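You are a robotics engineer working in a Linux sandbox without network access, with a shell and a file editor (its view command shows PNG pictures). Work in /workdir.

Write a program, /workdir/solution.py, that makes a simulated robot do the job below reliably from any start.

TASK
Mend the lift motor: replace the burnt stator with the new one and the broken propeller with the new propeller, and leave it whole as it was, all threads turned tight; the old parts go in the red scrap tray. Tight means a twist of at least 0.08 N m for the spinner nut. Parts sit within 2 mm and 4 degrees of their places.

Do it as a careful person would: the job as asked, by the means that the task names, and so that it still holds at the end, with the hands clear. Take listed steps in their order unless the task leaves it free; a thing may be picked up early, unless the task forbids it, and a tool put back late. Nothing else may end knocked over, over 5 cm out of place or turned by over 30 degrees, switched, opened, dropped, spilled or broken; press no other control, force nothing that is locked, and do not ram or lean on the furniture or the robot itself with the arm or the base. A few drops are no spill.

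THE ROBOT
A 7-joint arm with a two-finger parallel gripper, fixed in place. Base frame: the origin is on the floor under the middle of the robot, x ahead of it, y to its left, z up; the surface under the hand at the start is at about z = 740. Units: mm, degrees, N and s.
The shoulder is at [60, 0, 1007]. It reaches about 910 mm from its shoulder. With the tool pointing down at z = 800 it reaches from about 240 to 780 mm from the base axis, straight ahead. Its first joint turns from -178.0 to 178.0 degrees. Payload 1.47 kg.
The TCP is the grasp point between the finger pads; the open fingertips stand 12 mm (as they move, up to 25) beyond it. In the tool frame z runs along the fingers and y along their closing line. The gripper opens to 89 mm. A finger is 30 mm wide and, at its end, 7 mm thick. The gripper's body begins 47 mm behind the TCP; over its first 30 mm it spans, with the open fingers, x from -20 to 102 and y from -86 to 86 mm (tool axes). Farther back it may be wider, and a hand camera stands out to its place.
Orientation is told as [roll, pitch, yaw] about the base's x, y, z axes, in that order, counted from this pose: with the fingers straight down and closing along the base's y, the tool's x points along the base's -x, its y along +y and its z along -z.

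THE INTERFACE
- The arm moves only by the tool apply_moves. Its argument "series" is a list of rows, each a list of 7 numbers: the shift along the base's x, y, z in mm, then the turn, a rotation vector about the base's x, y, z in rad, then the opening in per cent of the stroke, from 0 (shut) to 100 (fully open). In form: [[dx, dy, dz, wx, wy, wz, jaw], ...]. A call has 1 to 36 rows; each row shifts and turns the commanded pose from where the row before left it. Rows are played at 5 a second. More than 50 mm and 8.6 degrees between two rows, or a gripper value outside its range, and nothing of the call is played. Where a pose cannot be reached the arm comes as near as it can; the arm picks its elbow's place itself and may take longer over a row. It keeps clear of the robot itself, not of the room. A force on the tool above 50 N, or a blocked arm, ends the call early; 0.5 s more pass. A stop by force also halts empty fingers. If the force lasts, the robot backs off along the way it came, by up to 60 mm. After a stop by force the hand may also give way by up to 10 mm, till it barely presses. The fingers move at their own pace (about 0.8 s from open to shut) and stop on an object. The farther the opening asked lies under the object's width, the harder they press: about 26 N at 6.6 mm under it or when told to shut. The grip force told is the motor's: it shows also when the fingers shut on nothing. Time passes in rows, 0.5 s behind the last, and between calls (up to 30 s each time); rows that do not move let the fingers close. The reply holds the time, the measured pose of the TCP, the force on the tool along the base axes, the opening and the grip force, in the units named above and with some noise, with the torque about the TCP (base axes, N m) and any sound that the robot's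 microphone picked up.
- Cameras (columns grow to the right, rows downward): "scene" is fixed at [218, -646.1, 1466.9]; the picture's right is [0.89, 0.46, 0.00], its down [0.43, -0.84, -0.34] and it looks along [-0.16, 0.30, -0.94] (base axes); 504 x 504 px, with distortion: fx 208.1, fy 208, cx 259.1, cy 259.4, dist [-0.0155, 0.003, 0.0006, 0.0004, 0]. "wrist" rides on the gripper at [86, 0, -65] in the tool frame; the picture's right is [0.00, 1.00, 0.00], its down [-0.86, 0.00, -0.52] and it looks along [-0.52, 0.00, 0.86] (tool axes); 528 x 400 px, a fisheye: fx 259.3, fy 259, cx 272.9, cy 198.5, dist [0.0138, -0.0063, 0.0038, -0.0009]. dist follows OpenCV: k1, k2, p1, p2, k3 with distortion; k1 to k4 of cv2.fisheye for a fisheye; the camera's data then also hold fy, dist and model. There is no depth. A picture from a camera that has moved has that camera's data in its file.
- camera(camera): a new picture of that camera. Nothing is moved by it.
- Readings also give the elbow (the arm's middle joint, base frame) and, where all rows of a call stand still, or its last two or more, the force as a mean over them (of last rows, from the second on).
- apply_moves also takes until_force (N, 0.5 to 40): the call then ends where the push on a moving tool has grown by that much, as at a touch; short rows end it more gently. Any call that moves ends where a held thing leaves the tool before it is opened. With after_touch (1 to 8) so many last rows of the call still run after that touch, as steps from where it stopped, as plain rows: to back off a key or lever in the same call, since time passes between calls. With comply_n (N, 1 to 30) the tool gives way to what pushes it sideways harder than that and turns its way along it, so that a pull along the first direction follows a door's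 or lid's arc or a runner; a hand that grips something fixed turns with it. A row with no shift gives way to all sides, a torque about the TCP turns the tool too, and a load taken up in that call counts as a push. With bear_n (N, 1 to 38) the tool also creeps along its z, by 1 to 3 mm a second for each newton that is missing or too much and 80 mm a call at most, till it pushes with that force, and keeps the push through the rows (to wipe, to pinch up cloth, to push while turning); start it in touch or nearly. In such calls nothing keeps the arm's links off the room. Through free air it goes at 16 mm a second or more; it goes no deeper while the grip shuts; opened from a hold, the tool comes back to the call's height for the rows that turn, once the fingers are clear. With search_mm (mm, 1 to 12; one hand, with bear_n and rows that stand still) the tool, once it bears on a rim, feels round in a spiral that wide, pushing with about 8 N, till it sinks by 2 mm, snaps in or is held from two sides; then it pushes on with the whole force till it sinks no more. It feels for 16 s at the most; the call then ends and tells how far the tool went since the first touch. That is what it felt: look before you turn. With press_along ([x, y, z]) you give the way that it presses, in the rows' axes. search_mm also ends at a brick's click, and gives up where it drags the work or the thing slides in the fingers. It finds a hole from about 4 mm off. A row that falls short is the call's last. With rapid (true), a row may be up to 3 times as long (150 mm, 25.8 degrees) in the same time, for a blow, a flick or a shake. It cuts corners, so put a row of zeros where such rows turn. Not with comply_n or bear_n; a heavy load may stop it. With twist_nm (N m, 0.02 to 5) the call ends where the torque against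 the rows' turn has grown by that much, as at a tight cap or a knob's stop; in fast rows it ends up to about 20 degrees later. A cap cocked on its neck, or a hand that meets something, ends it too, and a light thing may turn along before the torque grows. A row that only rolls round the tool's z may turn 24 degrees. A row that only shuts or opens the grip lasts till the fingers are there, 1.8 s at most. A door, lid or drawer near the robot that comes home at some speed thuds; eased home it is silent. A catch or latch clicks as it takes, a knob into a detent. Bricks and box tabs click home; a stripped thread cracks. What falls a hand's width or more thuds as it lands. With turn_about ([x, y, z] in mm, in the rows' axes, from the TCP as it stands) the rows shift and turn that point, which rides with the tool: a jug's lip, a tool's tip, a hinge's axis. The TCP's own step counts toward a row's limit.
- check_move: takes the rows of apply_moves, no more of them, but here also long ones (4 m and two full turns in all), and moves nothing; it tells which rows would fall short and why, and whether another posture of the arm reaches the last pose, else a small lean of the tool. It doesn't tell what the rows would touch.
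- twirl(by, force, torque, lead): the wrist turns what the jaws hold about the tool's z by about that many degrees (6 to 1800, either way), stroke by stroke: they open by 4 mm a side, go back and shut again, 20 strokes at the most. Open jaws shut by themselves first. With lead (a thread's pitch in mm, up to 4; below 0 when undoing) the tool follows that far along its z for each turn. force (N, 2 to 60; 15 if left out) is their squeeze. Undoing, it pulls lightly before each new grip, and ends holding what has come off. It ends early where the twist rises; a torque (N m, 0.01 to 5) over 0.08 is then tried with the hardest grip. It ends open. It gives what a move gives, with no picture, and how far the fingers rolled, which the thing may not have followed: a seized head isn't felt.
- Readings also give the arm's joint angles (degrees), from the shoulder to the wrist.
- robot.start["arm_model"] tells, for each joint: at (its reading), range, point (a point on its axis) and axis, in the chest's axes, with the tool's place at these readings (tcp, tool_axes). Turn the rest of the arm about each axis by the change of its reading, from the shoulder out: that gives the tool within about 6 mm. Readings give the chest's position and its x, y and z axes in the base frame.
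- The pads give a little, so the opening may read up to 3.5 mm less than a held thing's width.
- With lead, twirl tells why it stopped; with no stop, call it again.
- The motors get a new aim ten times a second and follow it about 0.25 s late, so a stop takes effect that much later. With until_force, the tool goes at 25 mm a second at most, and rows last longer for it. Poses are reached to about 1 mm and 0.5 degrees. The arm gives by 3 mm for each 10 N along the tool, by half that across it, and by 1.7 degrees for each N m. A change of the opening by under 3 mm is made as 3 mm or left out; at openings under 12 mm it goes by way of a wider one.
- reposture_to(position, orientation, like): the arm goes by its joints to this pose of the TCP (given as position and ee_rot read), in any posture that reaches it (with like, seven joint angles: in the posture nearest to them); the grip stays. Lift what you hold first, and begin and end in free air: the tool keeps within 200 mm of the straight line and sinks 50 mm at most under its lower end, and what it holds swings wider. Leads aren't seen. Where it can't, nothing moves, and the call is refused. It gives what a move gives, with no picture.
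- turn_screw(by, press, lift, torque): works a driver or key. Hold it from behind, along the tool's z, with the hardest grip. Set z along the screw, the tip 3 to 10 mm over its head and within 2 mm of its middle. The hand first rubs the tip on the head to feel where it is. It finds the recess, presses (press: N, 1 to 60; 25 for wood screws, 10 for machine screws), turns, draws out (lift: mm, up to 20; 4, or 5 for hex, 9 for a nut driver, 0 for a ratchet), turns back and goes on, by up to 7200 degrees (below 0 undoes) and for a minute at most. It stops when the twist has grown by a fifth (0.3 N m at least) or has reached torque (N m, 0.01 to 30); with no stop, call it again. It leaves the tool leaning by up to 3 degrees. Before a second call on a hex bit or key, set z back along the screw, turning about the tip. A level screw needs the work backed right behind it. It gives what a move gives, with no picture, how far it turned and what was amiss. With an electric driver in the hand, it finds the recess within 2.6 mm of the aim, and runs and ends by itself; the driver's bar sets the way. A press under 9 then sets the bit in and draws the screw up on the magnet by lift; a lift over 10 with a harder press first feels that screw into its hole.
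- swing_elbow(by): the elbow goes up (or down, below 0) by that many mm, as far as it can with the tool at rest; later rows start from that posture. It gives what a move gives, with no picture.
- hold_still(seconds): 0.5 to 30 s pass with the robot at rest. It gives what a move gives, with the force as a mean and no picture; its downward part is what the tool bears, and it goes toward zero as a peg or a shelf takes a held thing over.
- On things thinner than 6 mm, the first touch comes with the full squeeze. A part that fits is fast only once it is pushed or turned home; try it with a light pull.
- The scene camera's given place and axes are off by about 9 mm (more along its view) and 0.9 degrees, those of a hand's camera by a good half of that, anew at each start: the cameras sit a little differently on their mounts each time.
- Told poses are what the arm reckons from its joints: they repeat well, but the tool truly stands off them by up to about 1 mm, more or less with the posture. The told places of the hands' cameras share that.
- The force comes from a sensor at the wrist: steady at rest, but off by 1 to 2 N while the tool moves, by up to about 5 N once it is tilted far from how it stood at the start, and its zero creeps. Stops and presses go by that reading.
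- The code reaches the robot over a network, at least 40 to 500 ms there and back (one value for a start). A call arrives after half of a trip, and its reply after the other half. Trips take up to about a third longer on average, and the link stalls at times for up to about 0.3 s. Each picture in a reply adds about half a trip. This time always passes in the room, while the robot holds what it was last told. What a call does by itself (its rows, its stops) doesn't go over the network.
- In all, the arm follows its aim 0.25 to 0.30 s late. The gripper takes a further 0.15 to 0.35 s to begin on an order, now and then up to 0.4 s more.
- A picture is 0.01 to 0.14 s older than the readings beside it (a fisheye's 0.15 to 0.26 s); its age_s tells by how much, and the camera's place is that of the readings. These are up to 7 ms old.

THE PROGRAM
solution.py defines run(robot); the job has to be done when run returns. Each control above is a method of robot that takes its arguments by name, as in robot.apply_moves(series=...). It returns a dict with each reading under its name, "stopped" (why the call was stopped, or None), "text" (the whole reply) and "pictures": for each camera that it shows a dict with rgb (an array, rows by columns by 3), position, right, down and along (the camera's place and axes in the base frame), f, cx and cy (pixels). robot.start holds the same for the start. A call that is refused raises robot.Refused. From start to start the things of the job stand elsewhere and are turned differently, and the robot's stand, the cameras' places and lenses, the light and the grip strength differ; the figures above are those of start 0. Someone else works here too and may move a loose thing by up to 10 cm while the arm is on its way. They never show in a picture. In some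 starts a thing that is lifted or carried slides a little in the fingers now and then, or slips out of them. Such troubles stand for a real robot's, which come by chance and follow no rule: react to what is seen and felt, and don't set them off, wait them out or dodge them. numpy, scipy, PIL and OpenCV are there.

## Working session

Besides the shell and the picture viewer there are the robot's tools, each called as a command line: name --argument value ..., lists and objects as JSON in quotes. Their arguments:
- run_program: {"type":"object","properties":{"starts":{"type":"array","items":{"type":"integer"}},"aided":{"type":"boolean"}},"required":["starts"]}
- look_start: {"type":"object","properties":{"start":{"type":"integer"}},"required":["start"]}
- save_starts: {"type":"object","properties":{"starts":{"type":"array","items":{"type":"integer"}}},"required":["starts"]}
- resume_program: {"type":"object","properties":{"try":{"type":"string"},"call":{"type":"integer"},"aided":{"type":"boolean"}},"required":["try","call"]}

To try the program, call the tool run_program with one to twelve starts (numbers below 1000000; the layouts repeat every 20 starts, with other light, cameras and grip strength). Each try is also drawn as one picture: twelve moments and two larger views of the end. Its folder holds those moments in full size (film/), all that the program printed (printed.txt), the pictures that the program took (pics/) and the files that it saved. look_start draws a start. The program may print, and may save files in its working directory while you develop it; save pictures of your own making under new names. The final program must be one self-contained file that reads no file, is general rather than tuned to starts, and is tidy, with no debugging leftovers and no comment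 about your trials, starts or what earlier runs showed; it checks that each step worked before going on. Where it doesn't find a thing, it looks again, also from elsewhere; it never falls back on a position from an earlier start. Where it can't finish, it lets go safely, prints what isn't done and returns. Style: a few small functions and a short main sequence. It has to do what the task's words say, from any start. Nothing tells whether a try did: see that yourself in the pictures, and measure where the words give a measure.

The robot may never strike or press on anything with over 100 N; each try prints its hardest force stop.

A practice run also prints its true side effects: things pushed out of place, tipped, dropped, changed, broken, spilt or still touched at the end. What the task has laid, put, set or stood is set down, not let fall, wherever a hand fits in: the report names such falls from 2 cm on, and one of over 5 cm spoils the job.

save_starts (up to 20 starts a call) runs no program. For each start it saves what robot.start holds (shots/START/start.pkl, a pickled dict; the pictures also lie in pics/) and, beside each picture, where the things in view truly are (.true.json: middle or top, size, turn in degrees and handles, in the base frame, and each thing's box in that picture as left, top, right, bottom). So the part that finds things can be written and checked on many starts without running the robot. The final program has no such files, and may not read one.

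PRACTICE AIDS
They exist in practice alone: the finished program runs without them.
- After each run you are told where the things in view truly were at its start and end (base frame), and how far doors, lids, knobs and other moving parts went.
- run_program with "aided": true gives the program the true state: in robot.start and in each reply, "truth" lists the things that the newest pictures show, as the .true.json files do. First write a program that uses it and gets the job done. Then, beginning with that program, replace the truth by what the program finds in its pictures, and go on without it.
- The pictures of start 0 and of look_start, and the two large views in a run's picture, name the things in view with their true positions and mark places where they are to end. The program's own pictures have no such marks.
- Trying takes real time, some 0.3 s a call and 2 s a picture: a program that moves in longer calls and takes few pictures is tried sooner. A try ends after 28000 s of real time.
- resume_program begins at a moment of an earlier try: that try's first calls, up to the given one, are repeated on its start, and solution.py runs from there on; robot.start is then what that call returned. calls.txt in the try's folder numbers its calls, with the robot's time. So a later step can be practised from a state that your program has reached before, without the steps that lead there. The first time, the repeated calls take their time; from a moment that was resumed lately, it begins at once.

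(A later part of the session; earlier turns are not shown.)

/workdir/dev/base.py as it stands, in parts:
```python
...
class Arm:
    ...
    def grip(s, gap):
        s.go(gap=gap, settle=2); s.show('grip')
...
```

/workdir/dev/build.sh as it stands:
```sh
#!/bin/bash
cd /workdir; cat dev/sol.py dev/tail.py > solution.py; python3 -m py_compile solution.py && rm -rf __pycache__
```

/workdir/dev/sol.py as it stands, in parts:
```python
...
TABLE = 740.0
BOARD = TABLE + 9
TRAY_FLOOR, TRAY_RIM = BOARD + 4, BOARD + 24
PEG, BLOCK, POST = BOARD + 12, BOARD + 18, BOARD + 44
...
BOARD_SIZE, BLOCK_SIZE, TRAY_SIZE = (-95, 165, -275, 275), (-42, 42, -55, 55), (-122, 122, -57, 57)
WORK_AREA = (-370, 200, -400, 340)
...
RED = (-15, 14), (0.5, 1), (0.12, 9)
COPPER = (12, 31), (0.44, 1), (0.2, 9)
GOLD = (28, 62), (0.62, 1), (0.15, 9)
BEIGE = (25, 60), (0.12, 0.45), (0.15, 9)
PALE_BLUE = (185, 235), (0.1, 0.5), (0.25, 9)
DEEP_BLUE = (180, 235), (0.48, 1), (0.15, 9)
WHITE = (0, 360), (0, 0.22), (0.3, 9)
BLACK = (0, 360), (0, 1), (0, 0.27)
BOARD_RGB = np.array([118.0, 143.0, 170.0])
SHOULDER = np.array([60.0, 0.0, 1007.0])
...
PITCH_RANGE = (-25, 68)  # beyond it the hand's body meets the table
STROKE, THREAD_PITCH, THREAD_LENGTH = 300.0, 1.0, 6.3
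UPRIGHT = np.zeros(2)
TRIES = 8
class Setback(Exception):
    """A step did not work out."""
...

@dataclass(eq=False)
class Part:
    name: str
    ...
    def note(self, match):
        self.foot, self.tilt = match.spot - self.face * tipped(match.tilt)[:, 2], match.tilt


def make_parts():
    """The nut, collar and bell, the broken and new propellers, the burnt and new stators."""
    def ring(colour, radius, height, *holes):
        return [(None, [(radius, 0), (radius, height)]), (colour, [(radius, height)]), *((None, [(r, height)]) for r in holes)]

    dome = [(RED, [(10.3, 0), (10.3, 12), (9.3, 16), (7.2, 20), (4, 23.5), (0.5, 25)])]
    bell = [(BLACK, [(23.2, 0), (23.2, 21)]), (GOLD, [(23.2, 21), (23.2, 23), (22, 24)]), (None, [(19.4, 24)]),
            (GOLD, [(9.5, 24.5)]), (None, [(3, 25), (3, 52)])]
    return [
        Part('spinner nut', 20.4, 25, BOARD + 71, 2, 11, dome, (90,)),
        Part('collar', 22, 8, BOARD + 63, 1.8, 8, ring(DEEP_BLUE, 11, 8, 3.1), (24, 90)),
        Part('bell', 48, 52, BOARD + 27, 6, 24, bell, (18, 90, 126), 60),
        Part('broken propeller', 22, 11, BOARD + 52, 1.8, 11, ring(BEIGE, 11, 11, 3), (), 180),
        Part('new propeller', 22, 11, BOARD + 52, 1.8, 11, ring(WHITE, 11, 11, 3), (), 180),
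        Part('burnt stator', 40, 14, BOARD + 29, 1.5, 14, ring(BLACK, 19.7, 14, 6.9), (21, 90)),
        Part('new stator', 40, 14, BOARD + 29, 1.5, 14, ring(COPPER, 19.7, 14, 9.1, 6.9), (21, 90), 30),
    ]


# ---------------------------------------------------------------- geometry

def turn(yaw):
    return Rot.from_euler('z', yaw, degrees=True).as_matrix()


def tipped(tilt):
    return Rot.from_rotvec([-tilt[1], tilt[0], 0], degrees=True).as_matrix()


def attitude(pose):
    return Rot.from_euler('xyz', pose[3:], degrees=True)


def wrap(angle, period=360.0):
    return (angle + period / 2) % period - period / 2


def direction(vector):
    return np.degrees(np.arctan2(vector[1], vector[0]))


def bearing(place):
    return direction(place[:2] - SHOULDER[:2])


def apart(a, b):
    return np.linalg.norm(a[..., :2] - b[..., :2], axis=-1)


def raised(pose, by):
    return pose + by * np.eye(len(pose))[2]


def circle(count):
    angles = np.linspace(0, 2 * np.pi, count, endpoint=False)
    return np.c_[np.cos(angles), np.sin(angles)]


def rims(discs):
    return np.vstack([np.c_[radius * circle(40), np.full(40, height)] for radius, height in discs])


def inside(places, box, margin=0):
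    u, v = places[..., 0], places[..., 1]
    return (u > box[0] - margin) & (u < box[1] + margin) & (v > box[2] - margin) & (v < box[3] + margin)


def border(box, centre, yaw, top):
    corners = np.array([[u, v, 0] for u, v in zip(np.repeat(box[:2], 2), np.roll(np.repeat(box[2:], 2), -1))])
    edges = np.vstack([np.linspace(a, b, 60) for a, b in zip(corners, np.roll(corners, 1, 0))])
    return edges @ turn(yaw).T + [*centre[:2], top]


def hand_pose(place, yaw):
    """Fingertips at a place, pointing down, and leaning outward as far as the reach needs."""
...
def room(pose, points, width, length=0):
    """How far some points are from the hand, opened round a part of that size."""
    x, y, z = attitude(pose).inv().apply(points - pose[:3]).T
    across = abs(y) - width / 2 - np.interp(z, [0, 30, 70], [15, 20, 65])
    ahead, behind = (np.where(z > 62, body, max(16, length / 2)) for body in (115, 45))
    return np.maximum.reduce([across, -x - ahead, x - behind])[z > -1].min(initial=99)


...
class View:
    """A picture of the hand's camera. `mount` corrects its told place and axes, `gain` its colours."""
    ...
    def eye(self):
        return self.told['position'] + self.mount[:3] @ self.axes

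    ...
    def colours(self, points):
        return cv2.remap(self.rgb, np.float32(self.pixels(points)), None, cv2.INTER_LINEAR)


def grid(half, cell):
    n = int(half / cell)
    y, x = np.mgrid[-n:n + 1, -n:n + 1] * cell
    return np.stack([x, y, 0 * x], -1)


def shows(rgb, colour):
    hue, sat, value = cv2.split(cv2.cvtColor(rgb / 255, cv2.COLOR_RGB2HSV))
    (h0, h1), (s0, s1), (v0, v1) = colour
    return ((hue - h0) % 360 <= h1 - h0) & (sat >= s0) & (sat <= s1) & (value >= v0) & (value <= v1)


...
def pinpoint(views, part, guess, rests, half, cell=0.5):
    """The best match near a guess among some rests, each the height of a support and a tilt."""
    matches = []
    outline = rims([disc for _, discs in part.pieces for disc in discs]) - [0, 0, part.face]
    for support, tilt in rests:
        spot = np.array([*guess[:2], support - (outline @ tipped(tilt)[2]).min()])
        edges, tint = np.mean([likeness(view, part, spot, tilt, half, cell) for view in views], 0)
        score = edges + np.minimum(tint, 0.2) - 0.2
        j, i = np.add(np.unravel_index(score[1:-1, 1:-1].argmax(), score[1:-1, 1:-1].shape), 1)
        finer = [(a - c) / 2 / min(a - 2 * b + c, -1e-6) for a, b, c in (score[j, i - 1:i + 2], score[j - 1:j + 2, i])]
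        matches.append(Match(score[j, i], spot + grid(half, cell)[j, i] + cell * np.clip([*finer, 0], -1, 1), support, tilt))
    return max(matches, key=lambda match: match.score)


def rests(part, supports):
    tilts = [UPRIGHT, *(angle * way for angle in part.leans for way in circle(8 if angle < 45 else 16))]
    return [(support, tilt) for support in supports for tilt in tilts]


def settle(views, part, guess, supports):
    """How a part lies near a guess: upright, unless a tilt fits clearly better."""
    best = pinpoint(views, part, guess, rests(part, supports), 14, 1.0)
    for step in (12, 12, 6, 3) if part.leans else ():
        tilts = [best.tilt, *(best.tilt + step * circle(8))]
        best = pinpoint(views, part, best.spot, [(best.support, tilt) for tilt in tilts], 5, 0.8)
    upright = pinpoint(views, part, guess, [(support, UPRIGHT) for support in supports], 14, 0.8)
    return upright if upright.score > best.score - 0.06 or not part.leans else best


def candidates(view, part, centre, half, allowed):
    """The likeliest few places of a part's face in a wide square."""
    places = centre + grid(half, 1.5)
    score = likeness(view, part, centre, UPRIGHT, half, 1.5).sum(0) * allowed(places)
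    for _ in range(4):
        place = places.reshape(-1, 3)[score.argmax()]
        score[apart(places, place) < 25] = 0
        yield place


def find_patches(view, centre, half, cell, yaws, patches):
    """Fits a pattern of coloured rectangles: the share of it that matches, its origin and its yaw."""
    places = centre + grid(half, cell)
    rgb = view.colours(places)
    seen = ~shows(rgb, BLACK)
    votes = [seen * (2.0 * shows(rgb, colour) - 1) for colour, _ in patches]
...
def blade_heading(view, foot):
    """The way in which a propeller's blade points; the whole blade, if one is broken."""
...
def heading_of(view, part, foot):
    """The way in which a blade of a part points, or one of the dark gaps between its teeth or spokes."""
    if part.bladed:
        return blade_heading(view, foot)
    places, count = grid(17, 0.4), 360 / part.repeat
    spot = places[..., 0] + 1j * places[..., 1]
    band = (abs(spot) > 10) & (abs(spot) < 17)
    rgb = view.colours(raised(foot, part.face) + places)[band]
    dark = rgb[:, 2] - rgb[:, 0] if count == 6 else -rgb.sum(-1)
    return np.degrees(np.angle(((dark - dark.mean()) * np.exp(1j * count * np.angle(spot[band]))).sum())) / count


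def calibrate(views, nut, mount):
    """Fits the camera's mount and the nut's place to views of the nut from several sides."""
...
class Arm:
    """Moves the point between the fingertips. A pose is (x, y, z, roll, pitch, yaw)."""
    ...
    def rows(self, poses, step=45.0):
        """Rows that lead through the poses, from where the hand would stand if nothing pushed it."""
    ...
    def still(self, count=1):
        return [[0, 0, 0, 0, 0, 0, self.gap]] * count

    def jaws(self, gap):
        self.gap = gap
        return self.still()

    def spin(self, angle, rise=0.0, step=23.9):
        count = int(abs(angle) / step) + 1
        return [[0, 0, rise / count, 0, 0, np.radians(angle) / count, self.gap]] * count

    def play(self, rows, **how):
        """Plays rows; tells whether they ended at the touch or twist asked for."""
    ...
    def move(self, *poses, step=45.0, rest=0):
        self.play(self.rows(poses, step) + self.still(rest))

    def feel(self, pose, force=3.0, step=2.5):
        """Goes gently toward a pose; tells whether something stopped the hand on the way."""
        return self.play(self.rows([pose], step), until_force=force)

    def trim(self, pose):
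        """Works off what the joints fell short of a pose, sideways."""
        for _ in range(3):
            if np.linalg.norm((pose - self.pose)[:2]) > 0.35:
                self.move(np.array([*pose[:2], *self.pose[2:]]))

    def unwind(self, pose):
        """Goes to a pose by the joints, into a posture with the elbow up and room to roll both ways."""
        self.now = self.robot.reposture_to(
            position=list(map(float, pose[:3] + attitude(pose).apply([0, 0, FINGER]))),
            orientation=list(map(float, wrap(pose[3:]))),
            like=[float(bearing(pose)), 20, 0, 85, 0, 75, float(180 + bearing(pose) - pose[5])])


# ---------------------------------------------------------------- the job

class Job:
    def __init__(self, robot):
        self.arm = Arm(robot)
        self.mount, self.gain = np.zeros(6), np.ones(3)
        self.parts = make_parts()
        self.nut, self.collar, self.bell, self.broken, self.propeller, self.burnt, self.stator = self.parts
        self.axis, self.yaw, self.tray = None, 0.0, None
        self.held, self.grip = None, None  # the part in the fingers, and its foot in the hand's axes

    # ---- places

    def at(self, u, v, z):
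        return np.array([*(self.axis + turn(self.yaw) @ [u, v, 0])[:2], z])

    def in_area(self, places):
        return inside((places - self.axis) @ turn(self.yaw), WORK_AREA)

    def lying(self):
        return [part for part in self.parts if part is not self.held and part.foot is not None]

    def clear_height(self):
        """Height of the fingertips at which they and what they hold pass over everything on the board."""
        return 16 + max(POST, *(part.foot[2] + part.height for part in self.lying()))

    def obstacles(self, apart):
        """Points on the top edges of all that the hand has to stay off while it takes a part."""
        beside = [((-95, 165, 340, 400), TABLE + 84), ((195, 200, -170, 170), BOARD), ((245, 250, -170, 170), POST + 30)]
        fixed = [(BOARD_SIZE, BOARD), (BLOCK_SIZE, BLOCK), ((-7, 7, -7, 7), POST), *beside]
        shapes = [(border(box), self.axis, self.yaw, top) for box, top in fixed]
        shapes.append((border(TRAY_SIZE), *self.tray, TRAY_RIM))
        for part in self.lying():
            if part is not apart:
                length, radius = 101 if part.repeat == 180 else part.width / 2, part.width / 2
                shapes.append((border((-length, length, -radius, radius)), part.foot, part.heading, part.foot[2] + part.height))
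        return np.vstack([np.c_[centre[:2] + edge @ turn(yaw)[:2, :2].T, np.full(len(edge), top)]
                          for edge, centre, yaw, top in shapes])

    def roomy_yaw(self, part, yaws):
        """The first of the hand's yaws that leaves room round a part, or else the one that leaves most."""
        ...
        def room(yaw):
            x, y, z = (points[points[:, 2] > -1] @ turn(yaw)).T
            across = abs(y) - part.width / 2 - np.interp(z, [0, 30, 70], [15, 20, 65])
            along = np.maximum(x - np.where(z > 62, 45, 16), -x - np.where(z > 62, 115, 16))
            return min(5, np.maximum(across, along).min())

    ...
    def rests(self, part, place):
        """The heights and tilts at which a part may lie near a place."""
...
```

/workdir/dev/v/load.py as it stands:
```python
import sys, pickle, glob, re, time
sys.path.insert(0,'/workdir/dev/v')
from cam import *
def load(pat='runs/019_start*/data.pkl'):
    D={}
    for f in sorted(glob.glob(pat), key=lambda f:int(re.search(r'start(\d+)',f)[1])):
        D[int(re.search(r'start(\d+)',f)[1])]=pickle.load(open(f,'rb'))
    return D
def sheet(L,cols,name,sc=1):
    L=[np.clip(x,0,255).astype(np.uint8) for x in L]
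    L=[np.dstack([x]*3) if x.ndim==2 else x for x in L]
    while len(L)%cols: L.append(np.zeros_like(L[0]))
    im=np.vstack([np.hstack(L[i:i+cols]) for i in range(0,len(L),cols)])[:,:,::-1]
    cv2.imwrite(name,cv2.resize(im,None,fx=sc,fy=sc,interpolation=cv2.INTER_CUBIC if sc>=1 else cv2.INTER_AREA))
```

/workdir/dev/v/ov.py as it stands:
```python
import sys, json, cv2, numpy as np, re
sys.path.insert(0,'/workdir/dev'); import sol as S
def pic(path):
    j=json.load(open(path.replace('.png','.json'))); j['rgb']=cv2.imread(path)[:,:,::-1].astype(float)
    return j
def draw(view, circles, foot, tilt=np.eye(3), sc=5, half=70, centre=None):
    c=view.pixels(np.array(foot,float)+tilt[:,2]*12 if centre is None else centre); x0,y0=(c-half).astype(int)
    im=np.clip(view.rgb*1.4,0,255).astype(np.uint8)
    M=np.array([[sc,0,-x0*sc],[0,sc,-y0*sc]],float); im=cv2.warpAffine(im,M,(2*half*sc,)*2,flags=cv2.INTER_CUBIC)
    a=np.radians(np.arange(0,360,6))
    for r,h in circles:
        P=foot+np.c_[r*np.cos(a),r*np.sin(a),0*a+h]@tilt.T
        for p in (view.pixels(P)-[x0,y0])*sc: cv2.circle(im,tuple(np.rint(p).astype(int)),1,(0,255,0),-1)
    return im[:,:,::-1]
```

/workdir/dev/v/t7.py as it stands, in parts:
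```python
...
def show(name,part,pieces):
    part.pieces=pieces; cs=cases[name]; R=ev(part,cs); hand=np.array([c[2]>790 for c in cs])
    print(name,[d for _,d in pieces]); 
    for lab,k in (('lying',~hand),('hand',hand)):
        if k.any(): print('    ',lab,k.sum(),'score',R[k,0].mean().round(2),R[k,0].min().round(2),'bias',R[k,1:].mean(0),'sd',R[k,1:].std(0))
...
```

```bash
cd /workdir && python3 - <<'EOF'
s=open('dev/sol.py').read()
a=s.index("def make_parts():"); b=s.index("# ---------------------------------------------------------------- geometry")
s=s[:a]+'''def make_parts():
    """The nut, collar and bell, the broken and new propellers, the burnt and new stators."""
    dome = [(RED, [(10.3, 0), (10.3, 12), (9.3, 16), (7.2, 20), (4, 23.5), (0.5, 25)])]
    washer = [(DEEP_BLUE, [(10.8, 0), (10.8, 8)]), (DEEP_BLUE, [(10.8, 8)]), (None, [(3.3, 8)])]
    can = [(BLACK, [(23, 0), (23, 18.5)]), (GOLD, [(23, 18.5), (23, 22), (22, 23)]), (None, [(19.2, 23)]),
           (GOLD, [(9.3, 23.5)]), (None, [(2.6, 25), (2.6, 52)])]
    hub, hub_hole = [(10.8, 11)], (None, [(3.4, 11)])
    core, core_hole = [(19.8, 2), (19.8, 12.7)], (None, [(7.2, 14)])
    windings = [(None, core), (COPPER, [(18, 13)]), (None, [(9.6, 14)]), core_hole]
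    return [
        Part('spinner nut', 20.4, 25, BOARD + 71, 2, 11, dome, (90,)),
        Part('collar', 22, 8, BOARD + 63, 1.8, 8, washer, (24, 90)),
        Part('bell', 48, 52, BOARD + 27, 6, 23, can, (18, 90, 126), 60),
        Part('broken propeller', 22, 11, BOARD + 52, 1.8, 11, [(BEIGE, hub), hub_hole], (), 180),
        Part('new propeller', 22, 11, BOARD + 52, 1.8, 11, [(WHITE, hub), hub_hole], (), 180),
        Part('burnt stator', 40, 14, BOARD + 29, 1.5, 14, [(BLACK, core), core_hole], (21, 90)),
        Part('new stator', 40, 14, BOARD + 29, 1.5, 14, windings, (21, 90), 30),
    ]


'''+s[b:]
s=s.replace("    outline = rims([disc for _, discs in part.pieces for disc in discs]) - [0, 0, part.face]\n",
"    outline = rims([(part.width / 2, -part.face), (part.width / 2, 0), (3, part.height - part.face)])\n")
a=s.index("def settle(views"); b=s.index("def candidates(")
s=s[:a]+'''def settle(views, part, guess, supports):
    """How a part lies near a guess: upright on a support, unless something else fits clearly better."""
    best = pinpoint(views, part, guess, rests(part, supports), 14, 1.0)
    for step in (12, 12, 6, 3):
        near = [(best.support + rise, best.tilt) for rise in (0, -step / 2, step / 2) if best.support + rise >= TABLE]
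        best = pinpoint(views, part, best.spot, near + [(best.support, best.tilt + way) for way in step * circle(8)], 7, 0.8)
    upright = pinpoint(views, part, guess, [(support, UPRIGHT) for support in supports], 14, 0.8)
    return upright if upright.score > best.score - 0.08 else best


'''+s[b:]
s=s.replace('''@dataclass(eq=False)
class Part:''','''class Grip(NamedTuple):
    """A held part's foot in the hand's axes, the hand's pitch that sets it upright, its heading less the hand's yaw."""
    foot: np.ndarray
    pitch: float
    turn: float


@dataclass(eq=False)
class Part:''')
a=s.index("    def trim(self, pose):"); b=s.index("    def unwind(self, pose):")
s=s[:a]+'''    def trim(self, pose):
        """Works off what the joints fell short of a pose, sideways."""
        for _ in range(3):
            if apart(pose, self.pose) > 0.45:
                self.play([[*0.6 * (pose - self.pose)[:2], 0, 0, 0, 0, self.gap]])

'''+s[b:]
a=s.index("# ---------------------------------------------------------------- the job")
s=s[:a]+'''# ---------------------------------------------------------------- the job

class Job:
    def __init__(self, robot):
        self.arm = Arm(robot)
        self.mount, self.gain = np.zeros(6), np.ones(3)
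        self.parts = make_parts()
        self.nut, self.collar, self.bell, self.broken, self.propeller, self.burnt, self.stator = self.parts
        self.axis, self.yaw, self.tray, self.tray_yaw = None, 0.0, None, 0.0
        self.held, self.grip = None, None

    # ---- places

    def at(self, u, v, z):
        return np.array([*(self.axis + turn(self.yaw) @ [u, v, 0])[:2], z])

    def on_board(self, places):
        return (places - self.axis) @ turn(self.yaw)

    def in_tray(self, place, margin=0):
        return inside((place - self.tray) @ turn(self.tray_yaw), TRAY_SIZE, margin)

    def supports(self, part, place):
        """The heights on which a part may rest near a place."""
        spot, off_axis = self.on_board(place), apart(place, self.axis)
        top = max((other.seat + other.face for other in self.parts if other.fitted), default=self.stator.seat)
        on_top = part.seat + part.face > top
        chances = [
            (TABLE, not inside(spot, BOARD_SIZE, -25)),
            (BOARD, inside(spot, BOARD_SIZE, 12) and not inside(spot, BLOCK_SIZE, -20)),
            (TRAY_FLOOR, self.in_tray(place)),
            (PEG, part is self.propeller and inside(spot, BOARD_SIZE)),
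            (BLOCK, inside(spot, BLOCK_SIZE, 12) and off_axis > 20),
            (top, on_top and off_axis < 35),
            (part.seat + THREAD_LENGTH * (part is self.nut), on_top and off_axis < 15),
        ]
        return sorted({height for height, possible in chances if possible})

    def obstacles(self, but=None):
        """Points on the top edges of all that the hand has to stay off."""
        tub, leaflet = ((-120, 190, 340, 400), TABLE + 84), ((245, 250, -170, 170), POST + 30)
        fixed = [(BOARD_SIZE, BOARD), (BLOCK_SIZE, BLOCK), ((-7, 7, -7, 7), POST), tub, leaflet]
        edges = [border(box, self.axis, self.yaw, top) for box, top in fixed]
        edges.append(border(TRAY_SIZE, self.tray, self.tray_yaw, TRAY_RIM))
        for part in self.parts:
            if part.foot is not None and part not in (but, self.held):
                box = np.array([-part.length, part.length, -part.width, part.width]) / 2
                edges.append(border(box, part.spot(), part.heading * part.bladed, part.spot()[2] + part.height - part.face))
        return np.vstack(edges)

    def grasp_pose(self, part, yaw):
        """A part on its side is taken so that the hand can pitch it upright and still clear the table."""
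        angle, axis = np.linalg.norm(part.tilt), tipped(part.tilt)[:, 2]
        if angle < 45:
            return hand_pose(part.foot + part.hold * axis, yaw)
        pose = hand_pose(part.foot + 13 * axis, yaw)
        pose[4] = np.clip(95 - angle, PITCH_RANGE[0], 0)
        pose[:3] += attitude(pose).apply([0, 0, -9])
        return pose

    def best_grasp(self, part):
        """The handiest pose that leaves room round a part, or else the one that leaves most."""
        if part.bladed:
            yaws = sorted(part.heading + np.array([0, 180]), key=lambda yaw: abs(wrap(yaw - self.yaw - 260)))
        elif part.tilt.any():
            yaws = direction(part.tilt) + np.array([180, 192, 168, 0, 12, -12])
        else:
            yaws = self.yaw + 270 + np.array(sorted(range(-180, 180, 15), key=abs))
        poses = [self.grasp_pose(part, yaw) for yaw in yaws if abs(wrap(yaw - bearing(part.foot))) > 14]
        points = self.obstacles(part)
        return poses[0] if part.fitted else max(poses, key=lambda pose: min(room(pose, points, part.width), 5))

    def holding_pose(self, foot, yaw):
        """The pose that puts the held part's foot at a place, as upright as the hand can set it."""
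        pose = hand_pose(foot, yaw)
        if not pose[3:5].any():
            pose[4] = self.grip.pitch
        pose[:3] -= attitude(pose).apply(self.grip.foot)
        return pose

    def held_foot(self):
        return self.arm.pose[:3] + attitude(self.arm.pose).apply(self.grip.foot)

    def free_spot(self):
        """A place on the table in front of the board, and a yaw, with room for the held part and the hand."""
        points, width = self.obstacles(), self.held.width

        def space(choice):
            return min(room(self.holding_pose(*choice), points, width), apart(points, choice[0]).min() - width / 2 - 22, 12)

        return max(((self.at(u, v, TABLE), self.yaw + yaw) for u in (-157, -230) for v in (-130, -65, 10, 80, 150)
                    for yaw in (270, 90)), key=space)

    def lowest(self, pose, points):
        """The height from which the fingertips, and what they hold, pass well over everything."""
        part = self.held
        width, length, hang = (part.width, part.length, part.hold) if part else (self.arm.gap - 14, 0, 0)
        clear = (z for z in np.arange(TRAY_RIM + 8, 900, 4) if room(raised(pose, z - 18 - pose[2]), points, width, length) > 8)
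        return next(clear, 900) + hang

    def travel(self, pose, rest=0):
        """Goes to a pose, or as near over it as is safe. A part is carried slowly and no higher than need be."""
        here, points = self.arm.pose, self.obstacles()
        path = np.linspace(here, pose, int(max(apart(here, pose) / 18, abs(pose - here)[3:].sum() / 7.5)) + 2)
        need = [self.lowest(step, points) for step in path]
        if self.held:
            wide = maximum_filter1d(need, 3)
            level = np.minimum(np.maximum.accumulate(wide), np.maximum.accumulate(wide[::-1])[::-1])
        else:
            path, level = path[[0, -1]], max(POST + 10, *need)
        path[:, 2] = np.maximum(path[:, 2], level)
        self.arm.move(*path, raised(pose, max(need[-1] - pose[2], 0)), step=25 if self.held else 45, rest=rest)

    # ---- looking

    def look(self):
        return View(self.arm.robot.camera(camera='wrist')['pictures']['wrist'], self.mount, self.gain)

    def look_from(self, place, yaw):
        self.travel(hand_pose(place, yaw), rest=1)
        return self.look()

    def find_board(self):
        """Finds the board, looking about if need be; gives a view of it from above."""
        patches = [(PALE_BLUE, (-95, 165, -150, 275)), (RED, (-87, 157, -266, -150))]
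        view = View(self.arm.robot.start['pictures']['wrist'], self.mount, self.gain)
        for way in np.radians([-45, 0, -90, 45, 90]):
            share, self.axis, self.yaw = find_patches(view, np.array([*view.eye[:2], BOARD]), 900, 8, range(-180, 180, 4), patches)
            if share > 0.2:
                self.arm.unwind(hand_pose(self.at(-20, 30, TABLE + 280), self.yaw + 180))
                self.arm.play(self.arm.jaws(89) + self.arm.still())
                view = self.look()
                share, self.axis, self.yaw = find_patches(view, self.axis, 450, 4, self.yaw + np.arange(-10, 10.5), patches)
                if share > 0.5:
                    return view
            place = SHOULDER + [400 * np.cos(way), 400 * np.sin(way), 50]
            self.arm.unwind(hand_pose(place, np.degrees(way) + 180))
            view = self.look()
        raise Setback('the blue board is nowhere in sight')

    def find_motor(self):
        """Finds the motor and the new parts, and calibrates the camera on the spinner nut."""
        arm, nut = self.arm, self.nut
        self.mount[:], self.gain[:] = 0, 1
        overview = self.find_board()
        rgb = overview.colours(self.at(35, 0, BOARD) + grid(125, 4))
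        self.gain[:] = BOARD_RGB / np.median(rgb[shows(rgb, PALE_BLUE)], 0)
        self.gain /= self.gain.mean()
        overview = View(overview.told, self.mount, self.gain)
        spot = next(candidates(overview, nut, self.at(0, 0, nut.seat + nut.face), 40, lambda places: 1))
        arm.move(hand_pose(raised(spot, 50), self.yaw + 180), rest=1)
        views = [self.look()]
        match = pinpoint(views, nut, spot, [(nut.seat, UPRIGHT)], 25)
        if match.score < 0.35:
            raise Setback('the spinner nut is not in sight')
        nut.note(match)
        arm.move(hand_pose(raised(nut.foot, 8), self.yaw + 180))
        for angle in (90, -90, -90):
            arm.play(arm.spin(angle) + arm.still(2))
            views.append(self.look())
        calibrate(views, nut, self.mount)
        self.axis = nut.foot
        self.tray, self.tray_yaw = self.at(35, -208, TRAY_RIM), self.yaw
        for part in (nut, self.collar, self.broken, self.bell, self.burnt):
            part.foot, part.tilt, part.fitted = self.at(0, 0, part.seat), UPRIGHT, True
        self.broken.heading = self.propeller.lined_up = blade_heading(views[1], self.broken.foot)
        self.propeller.heading, self.stator.lined_up, self.bell.lined_up = self.yaw, self.yaw + 15, self.yaw
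        for part in (self.stator, self.propeller):
            self.search(part, overview, self.at(-70, 0, BOARD), 340)

    def search(self, part, view, centre, half, mistaken=()):
        """Looks for a part in a wide square of one view, and notes its place if it is there."""
        def allowed(places):
            return np.all([inside(self.on_board(places), WORK_AREA), *(apart(places, spot) > 20 for spot in mistaken)], 0)

        places = candidates(view, part, np.array([*centre[:2], BOARD + part.face]), half, allowed)
        chances = [(place, rests(part, self.supports(part, place))) for place in places]
        matches = [pinpoint([view], part, *chance, 14, 1.0) for chance in chances if chance[1]]
        best = max(matches, key=lambda match: match.score, default=None)
        if best and best.score > 0.3:
            part.note(best)
            return True
        return False

    def survey(self, part, mistaken):
        """Looks for a part from high above, from one side after another."""
        middle = hand_pose(self.at(-70, 0, TABLE + 250), self.yaw + 180)
        self.travel(middle)
        self.arm.unwind(middle)
        for u, v, yaw in ((-70, 0, 180), (-70, 170, 90), (-70, -170, 270), (-230, 0, 270), (40, 0, 270), (0, 0, 90)):
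            view = self.look_from(self.at(u, v, TABLE + 200), self.yaw + yaw)
            if self.search(part, view, self.at(u, v, BOARD), 280, mistaken):
                return
        raise Setback(f'the {part.name} is nowhere in sight')

    def locate(self, part):
        """Finds out exactly where and how a loose part lies, by two views from above it."""
        mistaken = []
        self.arm.gap = max(part.width + 14, 60)
        for attempt in range(4):
            if attempt or part.foot is None:
                self.survey(part, mistaken)
            views = [self.look_from(np.array([*part.spot()[:2], TABLE + 150]), self.best_grasp(part)[5])]
            if self.search(part, views[0], part.foot, 125, mistaken):
                views.append(self.look_from(part.spot(), self.best_grasp(part)[5]))
                match = settle(views, part, part.spot(), self.supports(part, part.spot()) or [BLOCK])
                if match.score > 0.38:
                    part.note(pinpoint(views[1:], part, match.spot, [(match.support, match.tilt)], 2, 0.4))
                    part.heading = heading_of(views[1], part, part.foot)
                    return
                mistaken.append(part.spot())
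        raise Setback(f'the {part.name} cannot be made out')

    def check_place(self, part, foot, within, view=None):
        match = pinpoint([view or self.look()], part, foot, [(foot[2], UPRIGHT)], within + 8)
        if match.score < 0.28 or apart(match.spot, foot) > within:
            raise Setback(f'the {part.name} is not where it should be')

    def find_tray(self):
        """Notes where the scrap tray stands; gives the view of it."""
        for u, height in ((-20, 870), (-40, 960)):
            view = self.look_from(self.at(u, -205, height), self.yaw + 270)
            share, *place = find_patches(view, self.tray, 280, 2.5, self.tray_yaw + np.arange(-40, 41, 2), [(RED, TRAY_SIZE)])
            if share > 0.35:
                self.tray, self.tray_yaw = place
                return view
        raise Setback('the scrap tray is not in sight')

    # ---- taking and putting

    def holds(self, part):
        return abs(self.arm.now['finger_gap'] - part.width) < 4

    def check_grip(self, part):
        if not self.holds(part):
            raise Setback(f'the {part.name} is not in the fingers')

    def note_grip(self, part, pose):
        hand = attitude(pose).inv()
        x, _, z = hand.apply(tipped(part.tilt)[:, 2])
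        pitch = np.clip(direction([z, -x]), *PITCH_RANGE)
        self.grip = Grip(hand.apply(part.foot - pose[:3]) * [1, 0, 1], pitch, part.heading - pose[5])
        self.held, part.fitted = part, False

    def grasp(self, part):
        arm, pose = self.arm, self.best_grasp(part)
        arm.gap = part.width + 14
        self.travel(pose)
        if arm.feel(pose, 4, 5):
            if arm.pose[2] > max(pose[2] + 3, part.spot()[2] - 4):
                raise Setback(f'the fingers met something over the {part.name}')
            arm.move(raised(arm.pose, 0.7))
        arm.trim(pose)
        before = arm.pose
        arm.play(arm.jaws(0))
        self.check_grip(part)
        self.note_grip(part, before)

    def lift(self):
        """Draws the held part straight up, off whatever it sits on."""
        arm, start = self.arm, self.arm.pose
        rise = max(self.lowest(start, self.obstacles()) - start[2] - 8, 4)
        count = int(rise / 12) + 1
        arm.play(arm.rows([raised(start, 8)], 2) + [[0, 0, rise / count, 0, 0, 0, arm.gap]] * count)
        self.check_grip(self.held)

    def take(self, part):
        """Takes a part from the motor or from wherever it lies; one that leans is stood upright first."""
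        while self.held is not part:
            if not part.fitted:
                self.locate(part)
            self.grasp(part)
            self.lift()
            if part.tilt.any():
                self.park()
                raise Setback(f'the {part.name} had to be stood upright')

    def release(self, foot, play):
        """Lets go of the held part, which rests at `foot`, and rises clear of it."""
        arm, part, pose = self.arm, self.held, self.arm.pose
        part.foot, part.tilt, part.heading = foot, UPRIGHT, pose[5] + self.grip.turn
        self.held = None
        arm.play(arm.jaws(part.width + play) + arm.rows([raised(pose, part.height + 16)], 20) + arm.still())

    def lay(self, foot, yaw, play=14):
        """Sets the held part down by touch."""
        arm, pose = self.arm, self.holding_pose(foot, yaw)
        self.travel(pose)
        self.check_grip(self.held)
        if not arm.feel(raised(pose, -10), 3, 3.5) or arm.pose[2] > pose[2] + 25:
            raise Setback(f'the {self.held.name} found no rest')
        self.release(np.array([*self.held_foot()[:2], foot[2]]), play)

    def park(self):
        self.lay(*self.free_spot())

    def present(self, part, foot, yaw):
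        """Brings the held part over its place and sees that it sits in the fingers as it was taken."""
        self.travel(self.holding_pose(foot, yaw), rest=1)
        self.check_grip(part)
        view = self.look()
        self.check_place(part, self.held_foot(), 2.5, view)
        self.grip = self.grip._replace(turn=heading_of(view, part, self.held_foot()) - self.arm.pose[5])

    def lined_up_yaw(self, part):
        """The hand's yaw at which the held part points as its place on the motor wants it."""
        yaw = self.yaw + 270
        return yaw + wrap(part.lined_up - self.grip.turn - yaw, part.repeat) if part.repeat else yaw

    def insert(self, part):
        """Lowers the held part onto the post or shaft, feeling for the hole if it catches."""
        arm, seat = self.arm, self.at(0, 0, part.seat)
        depth = (self.bell.seat + self.bell.height if self.bell.fitted else POST) - part.seat
        self.present(part, seat, self.lined_up_yaw(part))
        pose = self.holding_pose(seat, self.lined_up_yaw(part))
        arm.move(raised(pose, depth + 4), step=10)
        arm.trim(pose)
        arm.feel(raised(pose, -3), 4)
        if arm.pose[2] - pose[2] > 5:
            arm.play(arm.still(5), bear_n=8, search_mm=4, press_along=[0, 0, -1])
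        if arm.pose[2] - pose[2] > 5:
            raise Setback(f'the {part.name} does not go on')

    def snap_bell(self):
        """Presses on the shaft with the shut fingers till the bell snaps onto the post."""
        arm, pose = self.arm, hand_pose(self.at(0, 0, self.bell.seat + self.bell.height), self.yaw + 270)
        self.travel(pose)
        arm.play(arm.jaws(0))
        if not arm.feel(raised(pose, -4)):
            raise Setback('the shaft is not where it should be')
        home = arm.pose[2] < pose[2] + 1
        for force in (23, 30, 37):
            arm.play(arm.still(8), bear_n=force, comply_n=1)
            if 'snap' in arm.now['text']:
                home = True
                break
        arm.play([[0, 0, 15, 0, 0, 0, 0]] * 3)
        if not home:
            raise Setback('the bell does not snap home')

    # ---- the nut

    def regrip_nut(self, yaw):
        """Lets go of the nut, rolls the hand back and takes hold again."""
        arm = self.arm
        arm.play(arm.jaws(30) + arm.spin(yaw - arm.pose[5]))
        pose = hand_pose(raised(self.nut.foot, self.nut.hold), yaw)
        arm.play(arm.rows([pose]) + arm.jaws(0))
        self.check_grip(self.nut)

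    def nut_is_free(self):
        """Pulls too lightly to draw the bell off its post."""
        return not self.arm.feel(raised(self.arm.pose, 3.5), 1.6, 0.5)

    def unscrew(self):
        arm, nut = self.arm, self.nut
        yaw, rise = bearing(self.axis) + 180 - STROKE / 2, THREAD_PITCH * STROKE / 360
        arm.gap = 34
        arm.move(hand_pose(raised(nut.foot, nut.hold), arm.pose[5]), step=10)
        for _ in range(12):
            self.regrip_nut(yaw)
            arm.play(arm.spin(STROKE, rise) + arm.still(2))
            nut.foot = self.at(0, 0, min(nut.foot[2] + rise, nut.seat + THREAD_LENGTH))
            pose = arm.pose
            if nut.foot[2] == nut.seat + THREAD_LENGTH and self.nut_is_free():
                self.note_grip(nut, pose)
                return self.lift()
        raise Setback('the spinner nut does not come off')

    def start_nut(self):
        """Sets the held nut on the shaft and turns it till the thread has taken it."""
        arm, nut = self.arm, self.nut
        entry, yaw = self.at(0, 0, nut.seat + THREAD_LENGTH), bearing(self.axis) + 180 + STROKE / 2
        self.present(nut, entry, yaw)
        pose = self.holding_pose(entry, yaw)
        arm.move(raised(pose, 5), step=10)
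        arm.trim(pose)
        arm.feel(raised(pose, -5), 2, 1.5)
        arm.play(arm.still(2) + arm.spin(-STROKE) + arm.still(2), bear_n=3)
        if self.nut_is_free():
            raise Setback('the thread did not take the spinner nut')
        self.held, nut.fitted, nut.foot = None, True, raised(entry, -THREAD_PITCH * STROKE / 360)

    def tighten(self):
        """Runs the nut down in quick strokes; once it gets stiff, a slow one brings it to its torque."""
        arm, nut = self.arm, self.nut
        yaw, sink = bearing(self.axis) + 180 + STROKE / 2, THREAD_PITCH * STROKE / 360
        stiff = False
        for _ in range(14):
            self.regrip_nut(yaw)
            if stiff and arm.play(arm.spin(-90, step=3), twist_nm=0.2):
                break
            stiff = not stiff and arm.play(arm.spin(-STROKE, -sink) + arm.still(2), twist_nm=0.1)
            nut.foot = self.at(0, 0, max(nut.seat, nut.foot[2] - sink * (yaw - arm.pose[5]) / STROKE))
        else:
            raise Setback('the spinner nut does not get tight')
        arm.play(arm.jaws(50) + arm.rows([raised(arm.pose, 35)], 20) + arm.still())
        self.check_place(nut, self.at(0, 0, nut.seat), 1.5)

    # ---- the steps

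    def put_aside(self, part):
        if part is self.nut and part.fitted:
            self.unscrew()
        self.take(part)
        self.park()

    def scrap(self, part):
        self.find_tray()
        self.take(part)
        place, yaw = ([-30, 15, 0], 180) if part.bladed else ([-55, -25, 0], 270)
        self.lay(raised(self.tray, TRAY_FLOOR - TRAY_RIM) + turn(self.tray_yaw) @ place, self.tray_yaw + yaw, 9)
        self.check_place(part, part.foot, 10, self.find_tray())
        if not self.in_tray(part.foot, -20):
            raise Setback(f'the {part.name} is not in the tray')

    def fit(self, part):
        self.take(part)
        self.insert(part)
        self.release(self.at(0, 0, part.seat), 14)
        self.check_place(part, part.foot, 3)
        part.fitted = True

    def screw_on(self):
        if not self.nut.fitted:
            self.take(self.nut)
            self.start_nut()
        self.tighten()

    def recover(self):
        """After a setback: sets down what is still held, and leaves the open hand in free air."""
        arm, part = self.arm, self.held
        arm.play(arm.still(2))
        if part and self.holds(part):
            self.lift()
            return self.park()
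        if part:
            part.foot, part.tilt, self.held = np.array([*arm.pose[:2], BOARD]), UPRIGHT, None
        arm.play(arm.jaws(max(arm.gap, arm.now['finger_gap'] + 10)) + arm.rows([raised(arm.pose, 40)], 20))

    def attempt(self, step, *args):
        try:
            step(*args)
            return True
        except (Setback, self.arm.robot.Refused) as setback:
            print('Setback:', setback)
            return False

    def persist(self, step, *args):
        """Tries a step till it works; tells whether it did."""
        for _ in range(TRIES):
            if self.attempt(step, *args):
                return True
            any(self.attempt(self.recover) for _ in range(3))
        return False

    def withdraw(self):
        """Sets down on the spot what is still held, and lifts the hand clear."""
        arm = self.arm
        if self.held:
            arm.feel(raised(arm.pose, TABLE - arm.pose[2]))
            arm.play(arm.jaws(self.held.width + 14))
        arm.move(raised(arm.pose, 80))


def run(robot):
    job = Job(robot)
    steps = [
        ('find the motor', job.find_motor),
        ('take off the spinner nut', job.put_aside, job.nut),
        ('take off the collar', job.put_aside, job.collar),
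        ('scrap the broken propeller', job.scrap, job.broken),
        ('take off the bell', job.put_aside, job.bell),
        ('scrap the burnt stator', job.scrap, job.burnt),
        ('fit the new stator', job.fit, job.stator),
        ('fit the bell', job.fit, job.bell),
        ('snap the bell home', job.snap_bell),
        ('fit the new propeller', job.fit, job.propeller),
        ('fit the collar', job.fit, job.collar),
        ('screw the spinner nut tight', job.screw_on),
    ]
    while steps and job.persist(*steps[0][1:]):
        steps.pop(0)
    job.attempt(job.withdraw)
    print('Not done: ' + '; '.join(step[0] for step in steps) if steps else 'The motor is mended.')
'''
s=s.replace('''    if part.bladed:
        return blade_heading(view, foot)
    places, count''','''    if part.bladed or not part.repeat:
        return blade_heading(view, foot) if part.bladed else 0.0
    places, count''')
s=s.replace('''        while self.held is not part:
            if not part.fitted:
                self.locate(part)
            self.grasp(part)
            self.lift()
            if part.tilt.any():
                self.park()
                raise Setback(f'the {part.name} had to be stood upright')
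''','''        for _ in range(4):
            if self.held is part and not part.tilt.any():
                return
            if self.held:
                self.park()
            if not part.fitted:
                self.locate(part)
            self.grasp(part)
            self.lift()
        raise Setback(f'the {part.name} does not stand upright')
''')
open('dev/sol.py','w').write(s)
EOF
cat > dev/tail.py <<'EOF'


# ---- development logging
import time as _time, traceback as _tb, pickle as _pickle
_run = run
_LOG = open('log.txt', 'w')
def _log(*a):
    print(*a, file=_LOG, flush=True)
np.set_printoptions(precision=1, suppress=True, linewidth=220)
_S = {'job': None, 'part': None, 'truth': {}, 'ctx': []}
_TN = {'spinner nut': 'spinner nut', 'collar': 'propeller collar', 'bell': 'motor bell'}
def _true(part):
    t = _S['truth'].get(_TN.get(part.name, part.name)) if part else None
    return f"TRUE {t['centre']} foot {t['foot_top_z'][0]} yaw {t['yaw']} tilt {t['tilt']}" if t else ''
class _Spy:
    def __init__(self, robot):
        self._r, self.start, self.Refused, self.n = robot, robot.start, robot.Refused, 0
    def __getattr__(self, name):
        f = getattr(self._r, name)
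        def call(**kw):
            if name == 'apply_moves' and '_inject' in globals(): kw = _inject(self, kw)
            try:
                r = f(**kw)
            except Exception as e:
                _log('   REFUSED', name, str(e)[:300]); raise
            self.n += 1
            how = {k: v for k, v in kw.items() if k in ('until_force', 'bear_n', 'search_mm', 'twist_nm')}
            heard = [l for l in r['text'].splitlines() if 'heard' in l or 'short' in l]
            if name == 'camera':
                _S['truth'] = {t['name']: t for t in r.get('truth') or []}
                j = _S['job']
                _log(f'  {self.n} camera', _true(_S['part']))
                ok, png = cv2.imencode('.png', r['pictures']['wrist']['rgb'][:, :, ::-1])
                open(f'v{self.n:03d}.png', 'wb').write(png.tobytes())
                with open('views.pkl', 'ab') as o:
                    _pickle.dump(dict(n=self.n, pic=dict(r['pictures']['wrist'], rgb=None), truth=_S['truth'], mount=j.mount.copy(), gain=j.gain.copy(), ctx=list(_S['ctx']), part=_S['part'] and _S['part'].name, axis=j.axis, yaw=j.yaw), o)
            else:
                F = r.get('mean force', r['contact_force'])
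                _log(f'  {self.n} t{r["time_s"]:.0f}', name[:3], len(kw.get('series', [])), *[f'{k[:5]}={v}' for k, v in how.items()], np.array(r['position']), np.array(r['ee_rot']), 'F', np.array(F), 'Tz', r['ft_torque'][2], 'gap', r['finger_gap'], 'j', *[round(r['joint angles'][k]) for k in (2, 4, 6)], (r['stopped'] or '').split(';')[0][11:60], *[h[:160] for h in heard])
            return r
        return call
def _trace(owner, name, show=lambda *a: '', head=True):
    f = owner[name] if isinstance(owner, dict) else getattr(owner, name)
    def g(*a, **k):
        parts = [x for x in a if isinstance(x, Part)]
        if isinstance(a[0], Job): _S['job'] = a[0]
        if parts: _S['part'] = parts[0]
        if head: _log('>', name, *[p.name for p in parts])
        _S['ctx'].append(name)
        try: r = f(*a, **k)
        finally: _S['ctx'].pop()
        s = show(r, *a)
        if s != '': _log('  =', name, *[p.name for p in parts], s)
        return r
    if isinstance(owner, dict): owner[name] = g
    else: setattr(owner, name, g)
_m = lambda m: f'{m.score:.2f} {m.spot} on {m.support:.0f} tilt {m.tilt}'
for _n in ('put_aside', 'scrap', 'fit', 'screw_on', 'snap_bell', 'recover', 'survey', 'grasp', 'lay', 'insert', 'start_nut', 'tighten', 'unscrew'):
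    _trace(Job, _n)
_trace(Job, 'find_motor', lambda r, j: f'{j.axis} {j.yaw} mount {j.mount[:3]} {np.degrees(j.mount[3:])} gain {j.gain * 100} blade {j.propeller.lined_up}')
_trace(Job, 'locate', lambda r, j, p: f'{p.foot} mid {p.foot + tipped(p.tilt)[:, 2] * p.height / 2} tilt {p.tilt} head {p.heading:.1f} {_true(p)}')
_trace(Job, 'search', lambda r, j, p, *a: f'{r} {p.foot} {p.tilt}', False)
_trace(Job, 'present', lambda r, j, p, *a: f'foot {j.held_foot()} head {j.grip.turn + j.arm.pose[5]:.1f} want {p.lined_up:.1f} {_true(p)}', False)
_trace(Job, 'check_place', head=False)
_trace(globals(), 'settle', lambda r, *a: _m(r), False)
_trace(globals(), 'pinpoint', lambda r, v, p, g, *a: f'{_m(r)} off {apart(r.spot, g):.1f}' if _S['ctx'][-1] in ('search', 'check_place') else '', False)
_trace(globals(), 'find_patches', lambda r, *a: f'{r[0]:.2f} {r[1]} {r[2]}', False)
_print = print
def print(*a, **k):
    if 'file' in k: return _print(*a, **k)
    _print(*a, **k); _log('PRINT', *a)
def run(robot):
    try:
        _run(_Spy(robot))
    except Exception:
        _log(_tb.format_exc()); raise
EOF
dev/build.sh; python3 -m pyflakes dev/sol.py 2>/dev/null; python3 dev/v/t3.py
```

```text
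0 axis [ 0.8 -0.3] [-3.9  3.8  8.4] | stat 0 0.6 749 [0. 0.] [0.6 0.  0. ] -15.0 2.0 | prop 0 0.72 761 [0. 0.] [ 0.2 -0.4  0.5] 0.5 0.8 
1 axis [-0.6 -0.1] [-1.9  0.8  9.2] | stat 0 0.51 740 [0. 0.] [-1.5 -1.7  0. ] -14.7 2.0 | prop 0 0.77 761 [0. 0.] [ 0.6 -1.6  0.5] 0.5 0.8 
2 axis [ 0.2 -0.3] [0.4 2.4 5.1] | stat 19 0.63 740 [-14.8  14.8] [-0.  -0.7  0.7] 2.5 1.9 | prop 0 0.75 761 [0. 0.] [ 0.7 -0.5  0.5] -0.5 0.8 
3 axis [0.3 0.3] [ 5.3 -3.2  0.5] | stat 24 0.57 741.5 [14.8 14.8] [-0.3 -0.1  1.2] -10.6 1.9 | prop 0 0.78 761 [0. 0.] [0.8 0.4 0.5] 0.0 0.8 
4 axis [ 0.1 -0.9] [-6.4  1.8  2.8] | stat 0 0.63 749 [0. 0.] [ 0.3 -0.1  0. ] 14.2 2.0 | prop 0 0.68 761 [0. 0.] [ 0.1 -1.   0.5] 0.0 0.7 
7 axis [-1.1 -0.8] [-3.2 -1.  -7.9] | stat 0 0.58 749 [0. 0.] [-2.  -1.2  0. ] 14.4 2.0 | prop 0 0.77 761 [0. 0.] [-1.  -0.9  0.5] 0.5 0.7 
8 axis [ 0.1 -0.6] [6.6 1.4 4.5] | stat 0 0.57 749 [0. 0.] [-0.4 -0.1  0. ] 14.7 2.0 | prop 0 0.8 761 [0. 0.] [-1.5  0.   0.5] 0.0 0.7 
11 axis [0.1 1.2] [ 1.2 -1.4  4.4] | stat 21 0.54 740 [12.7 12.7] [ 0.6  1.5 -1.2] -13.5 2.2 | prop 0 0.68 761 [0. 0.] [-0.9  0.5  0.5] 0.5 0.9 
13 axis [ 0.3 -0.8] [-1.3  3.  -3.7] | stat 0 0.57 749 [0. 0.] [-0.2 -0.9  0. ] 14.5 1.8 | prop 0 0.74 761 [0. 0.] [-1.3  0.5  0.5] 0.5 0.7 
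14 axis [0.  0.5] [ 2.1  3.5 -1.2] | stat 0 0.64 749 [0. 0.] [-0.2 -0.2  0. ] 14.1 1.5 | prop 0 0.73 761 [0. 0.] [0.5 0.4 0.5] 0.0 0.6 
15 axis [ 0.3 -0.5] [-0.  -0.8  1.2] | stat 20 0.62 740 [-14.8  14.8] [ 0.7 -0.7  0.7] 6.1 1.5 | prop 0 0.79 761 [0. 0.] [-0.8  0.4  0.5] 0.5 0.9 
19 axis [ 0.8 -0.6] [5.2 0.9 8.8] | stat 0 0.59 749 [0. 0.] [-0.3  0.3  0. ] 14.9 2.3 | prop 0 0.67 761 [0. 0.] [ 1.  -0.3  0.5] 0.0 0.7 
```

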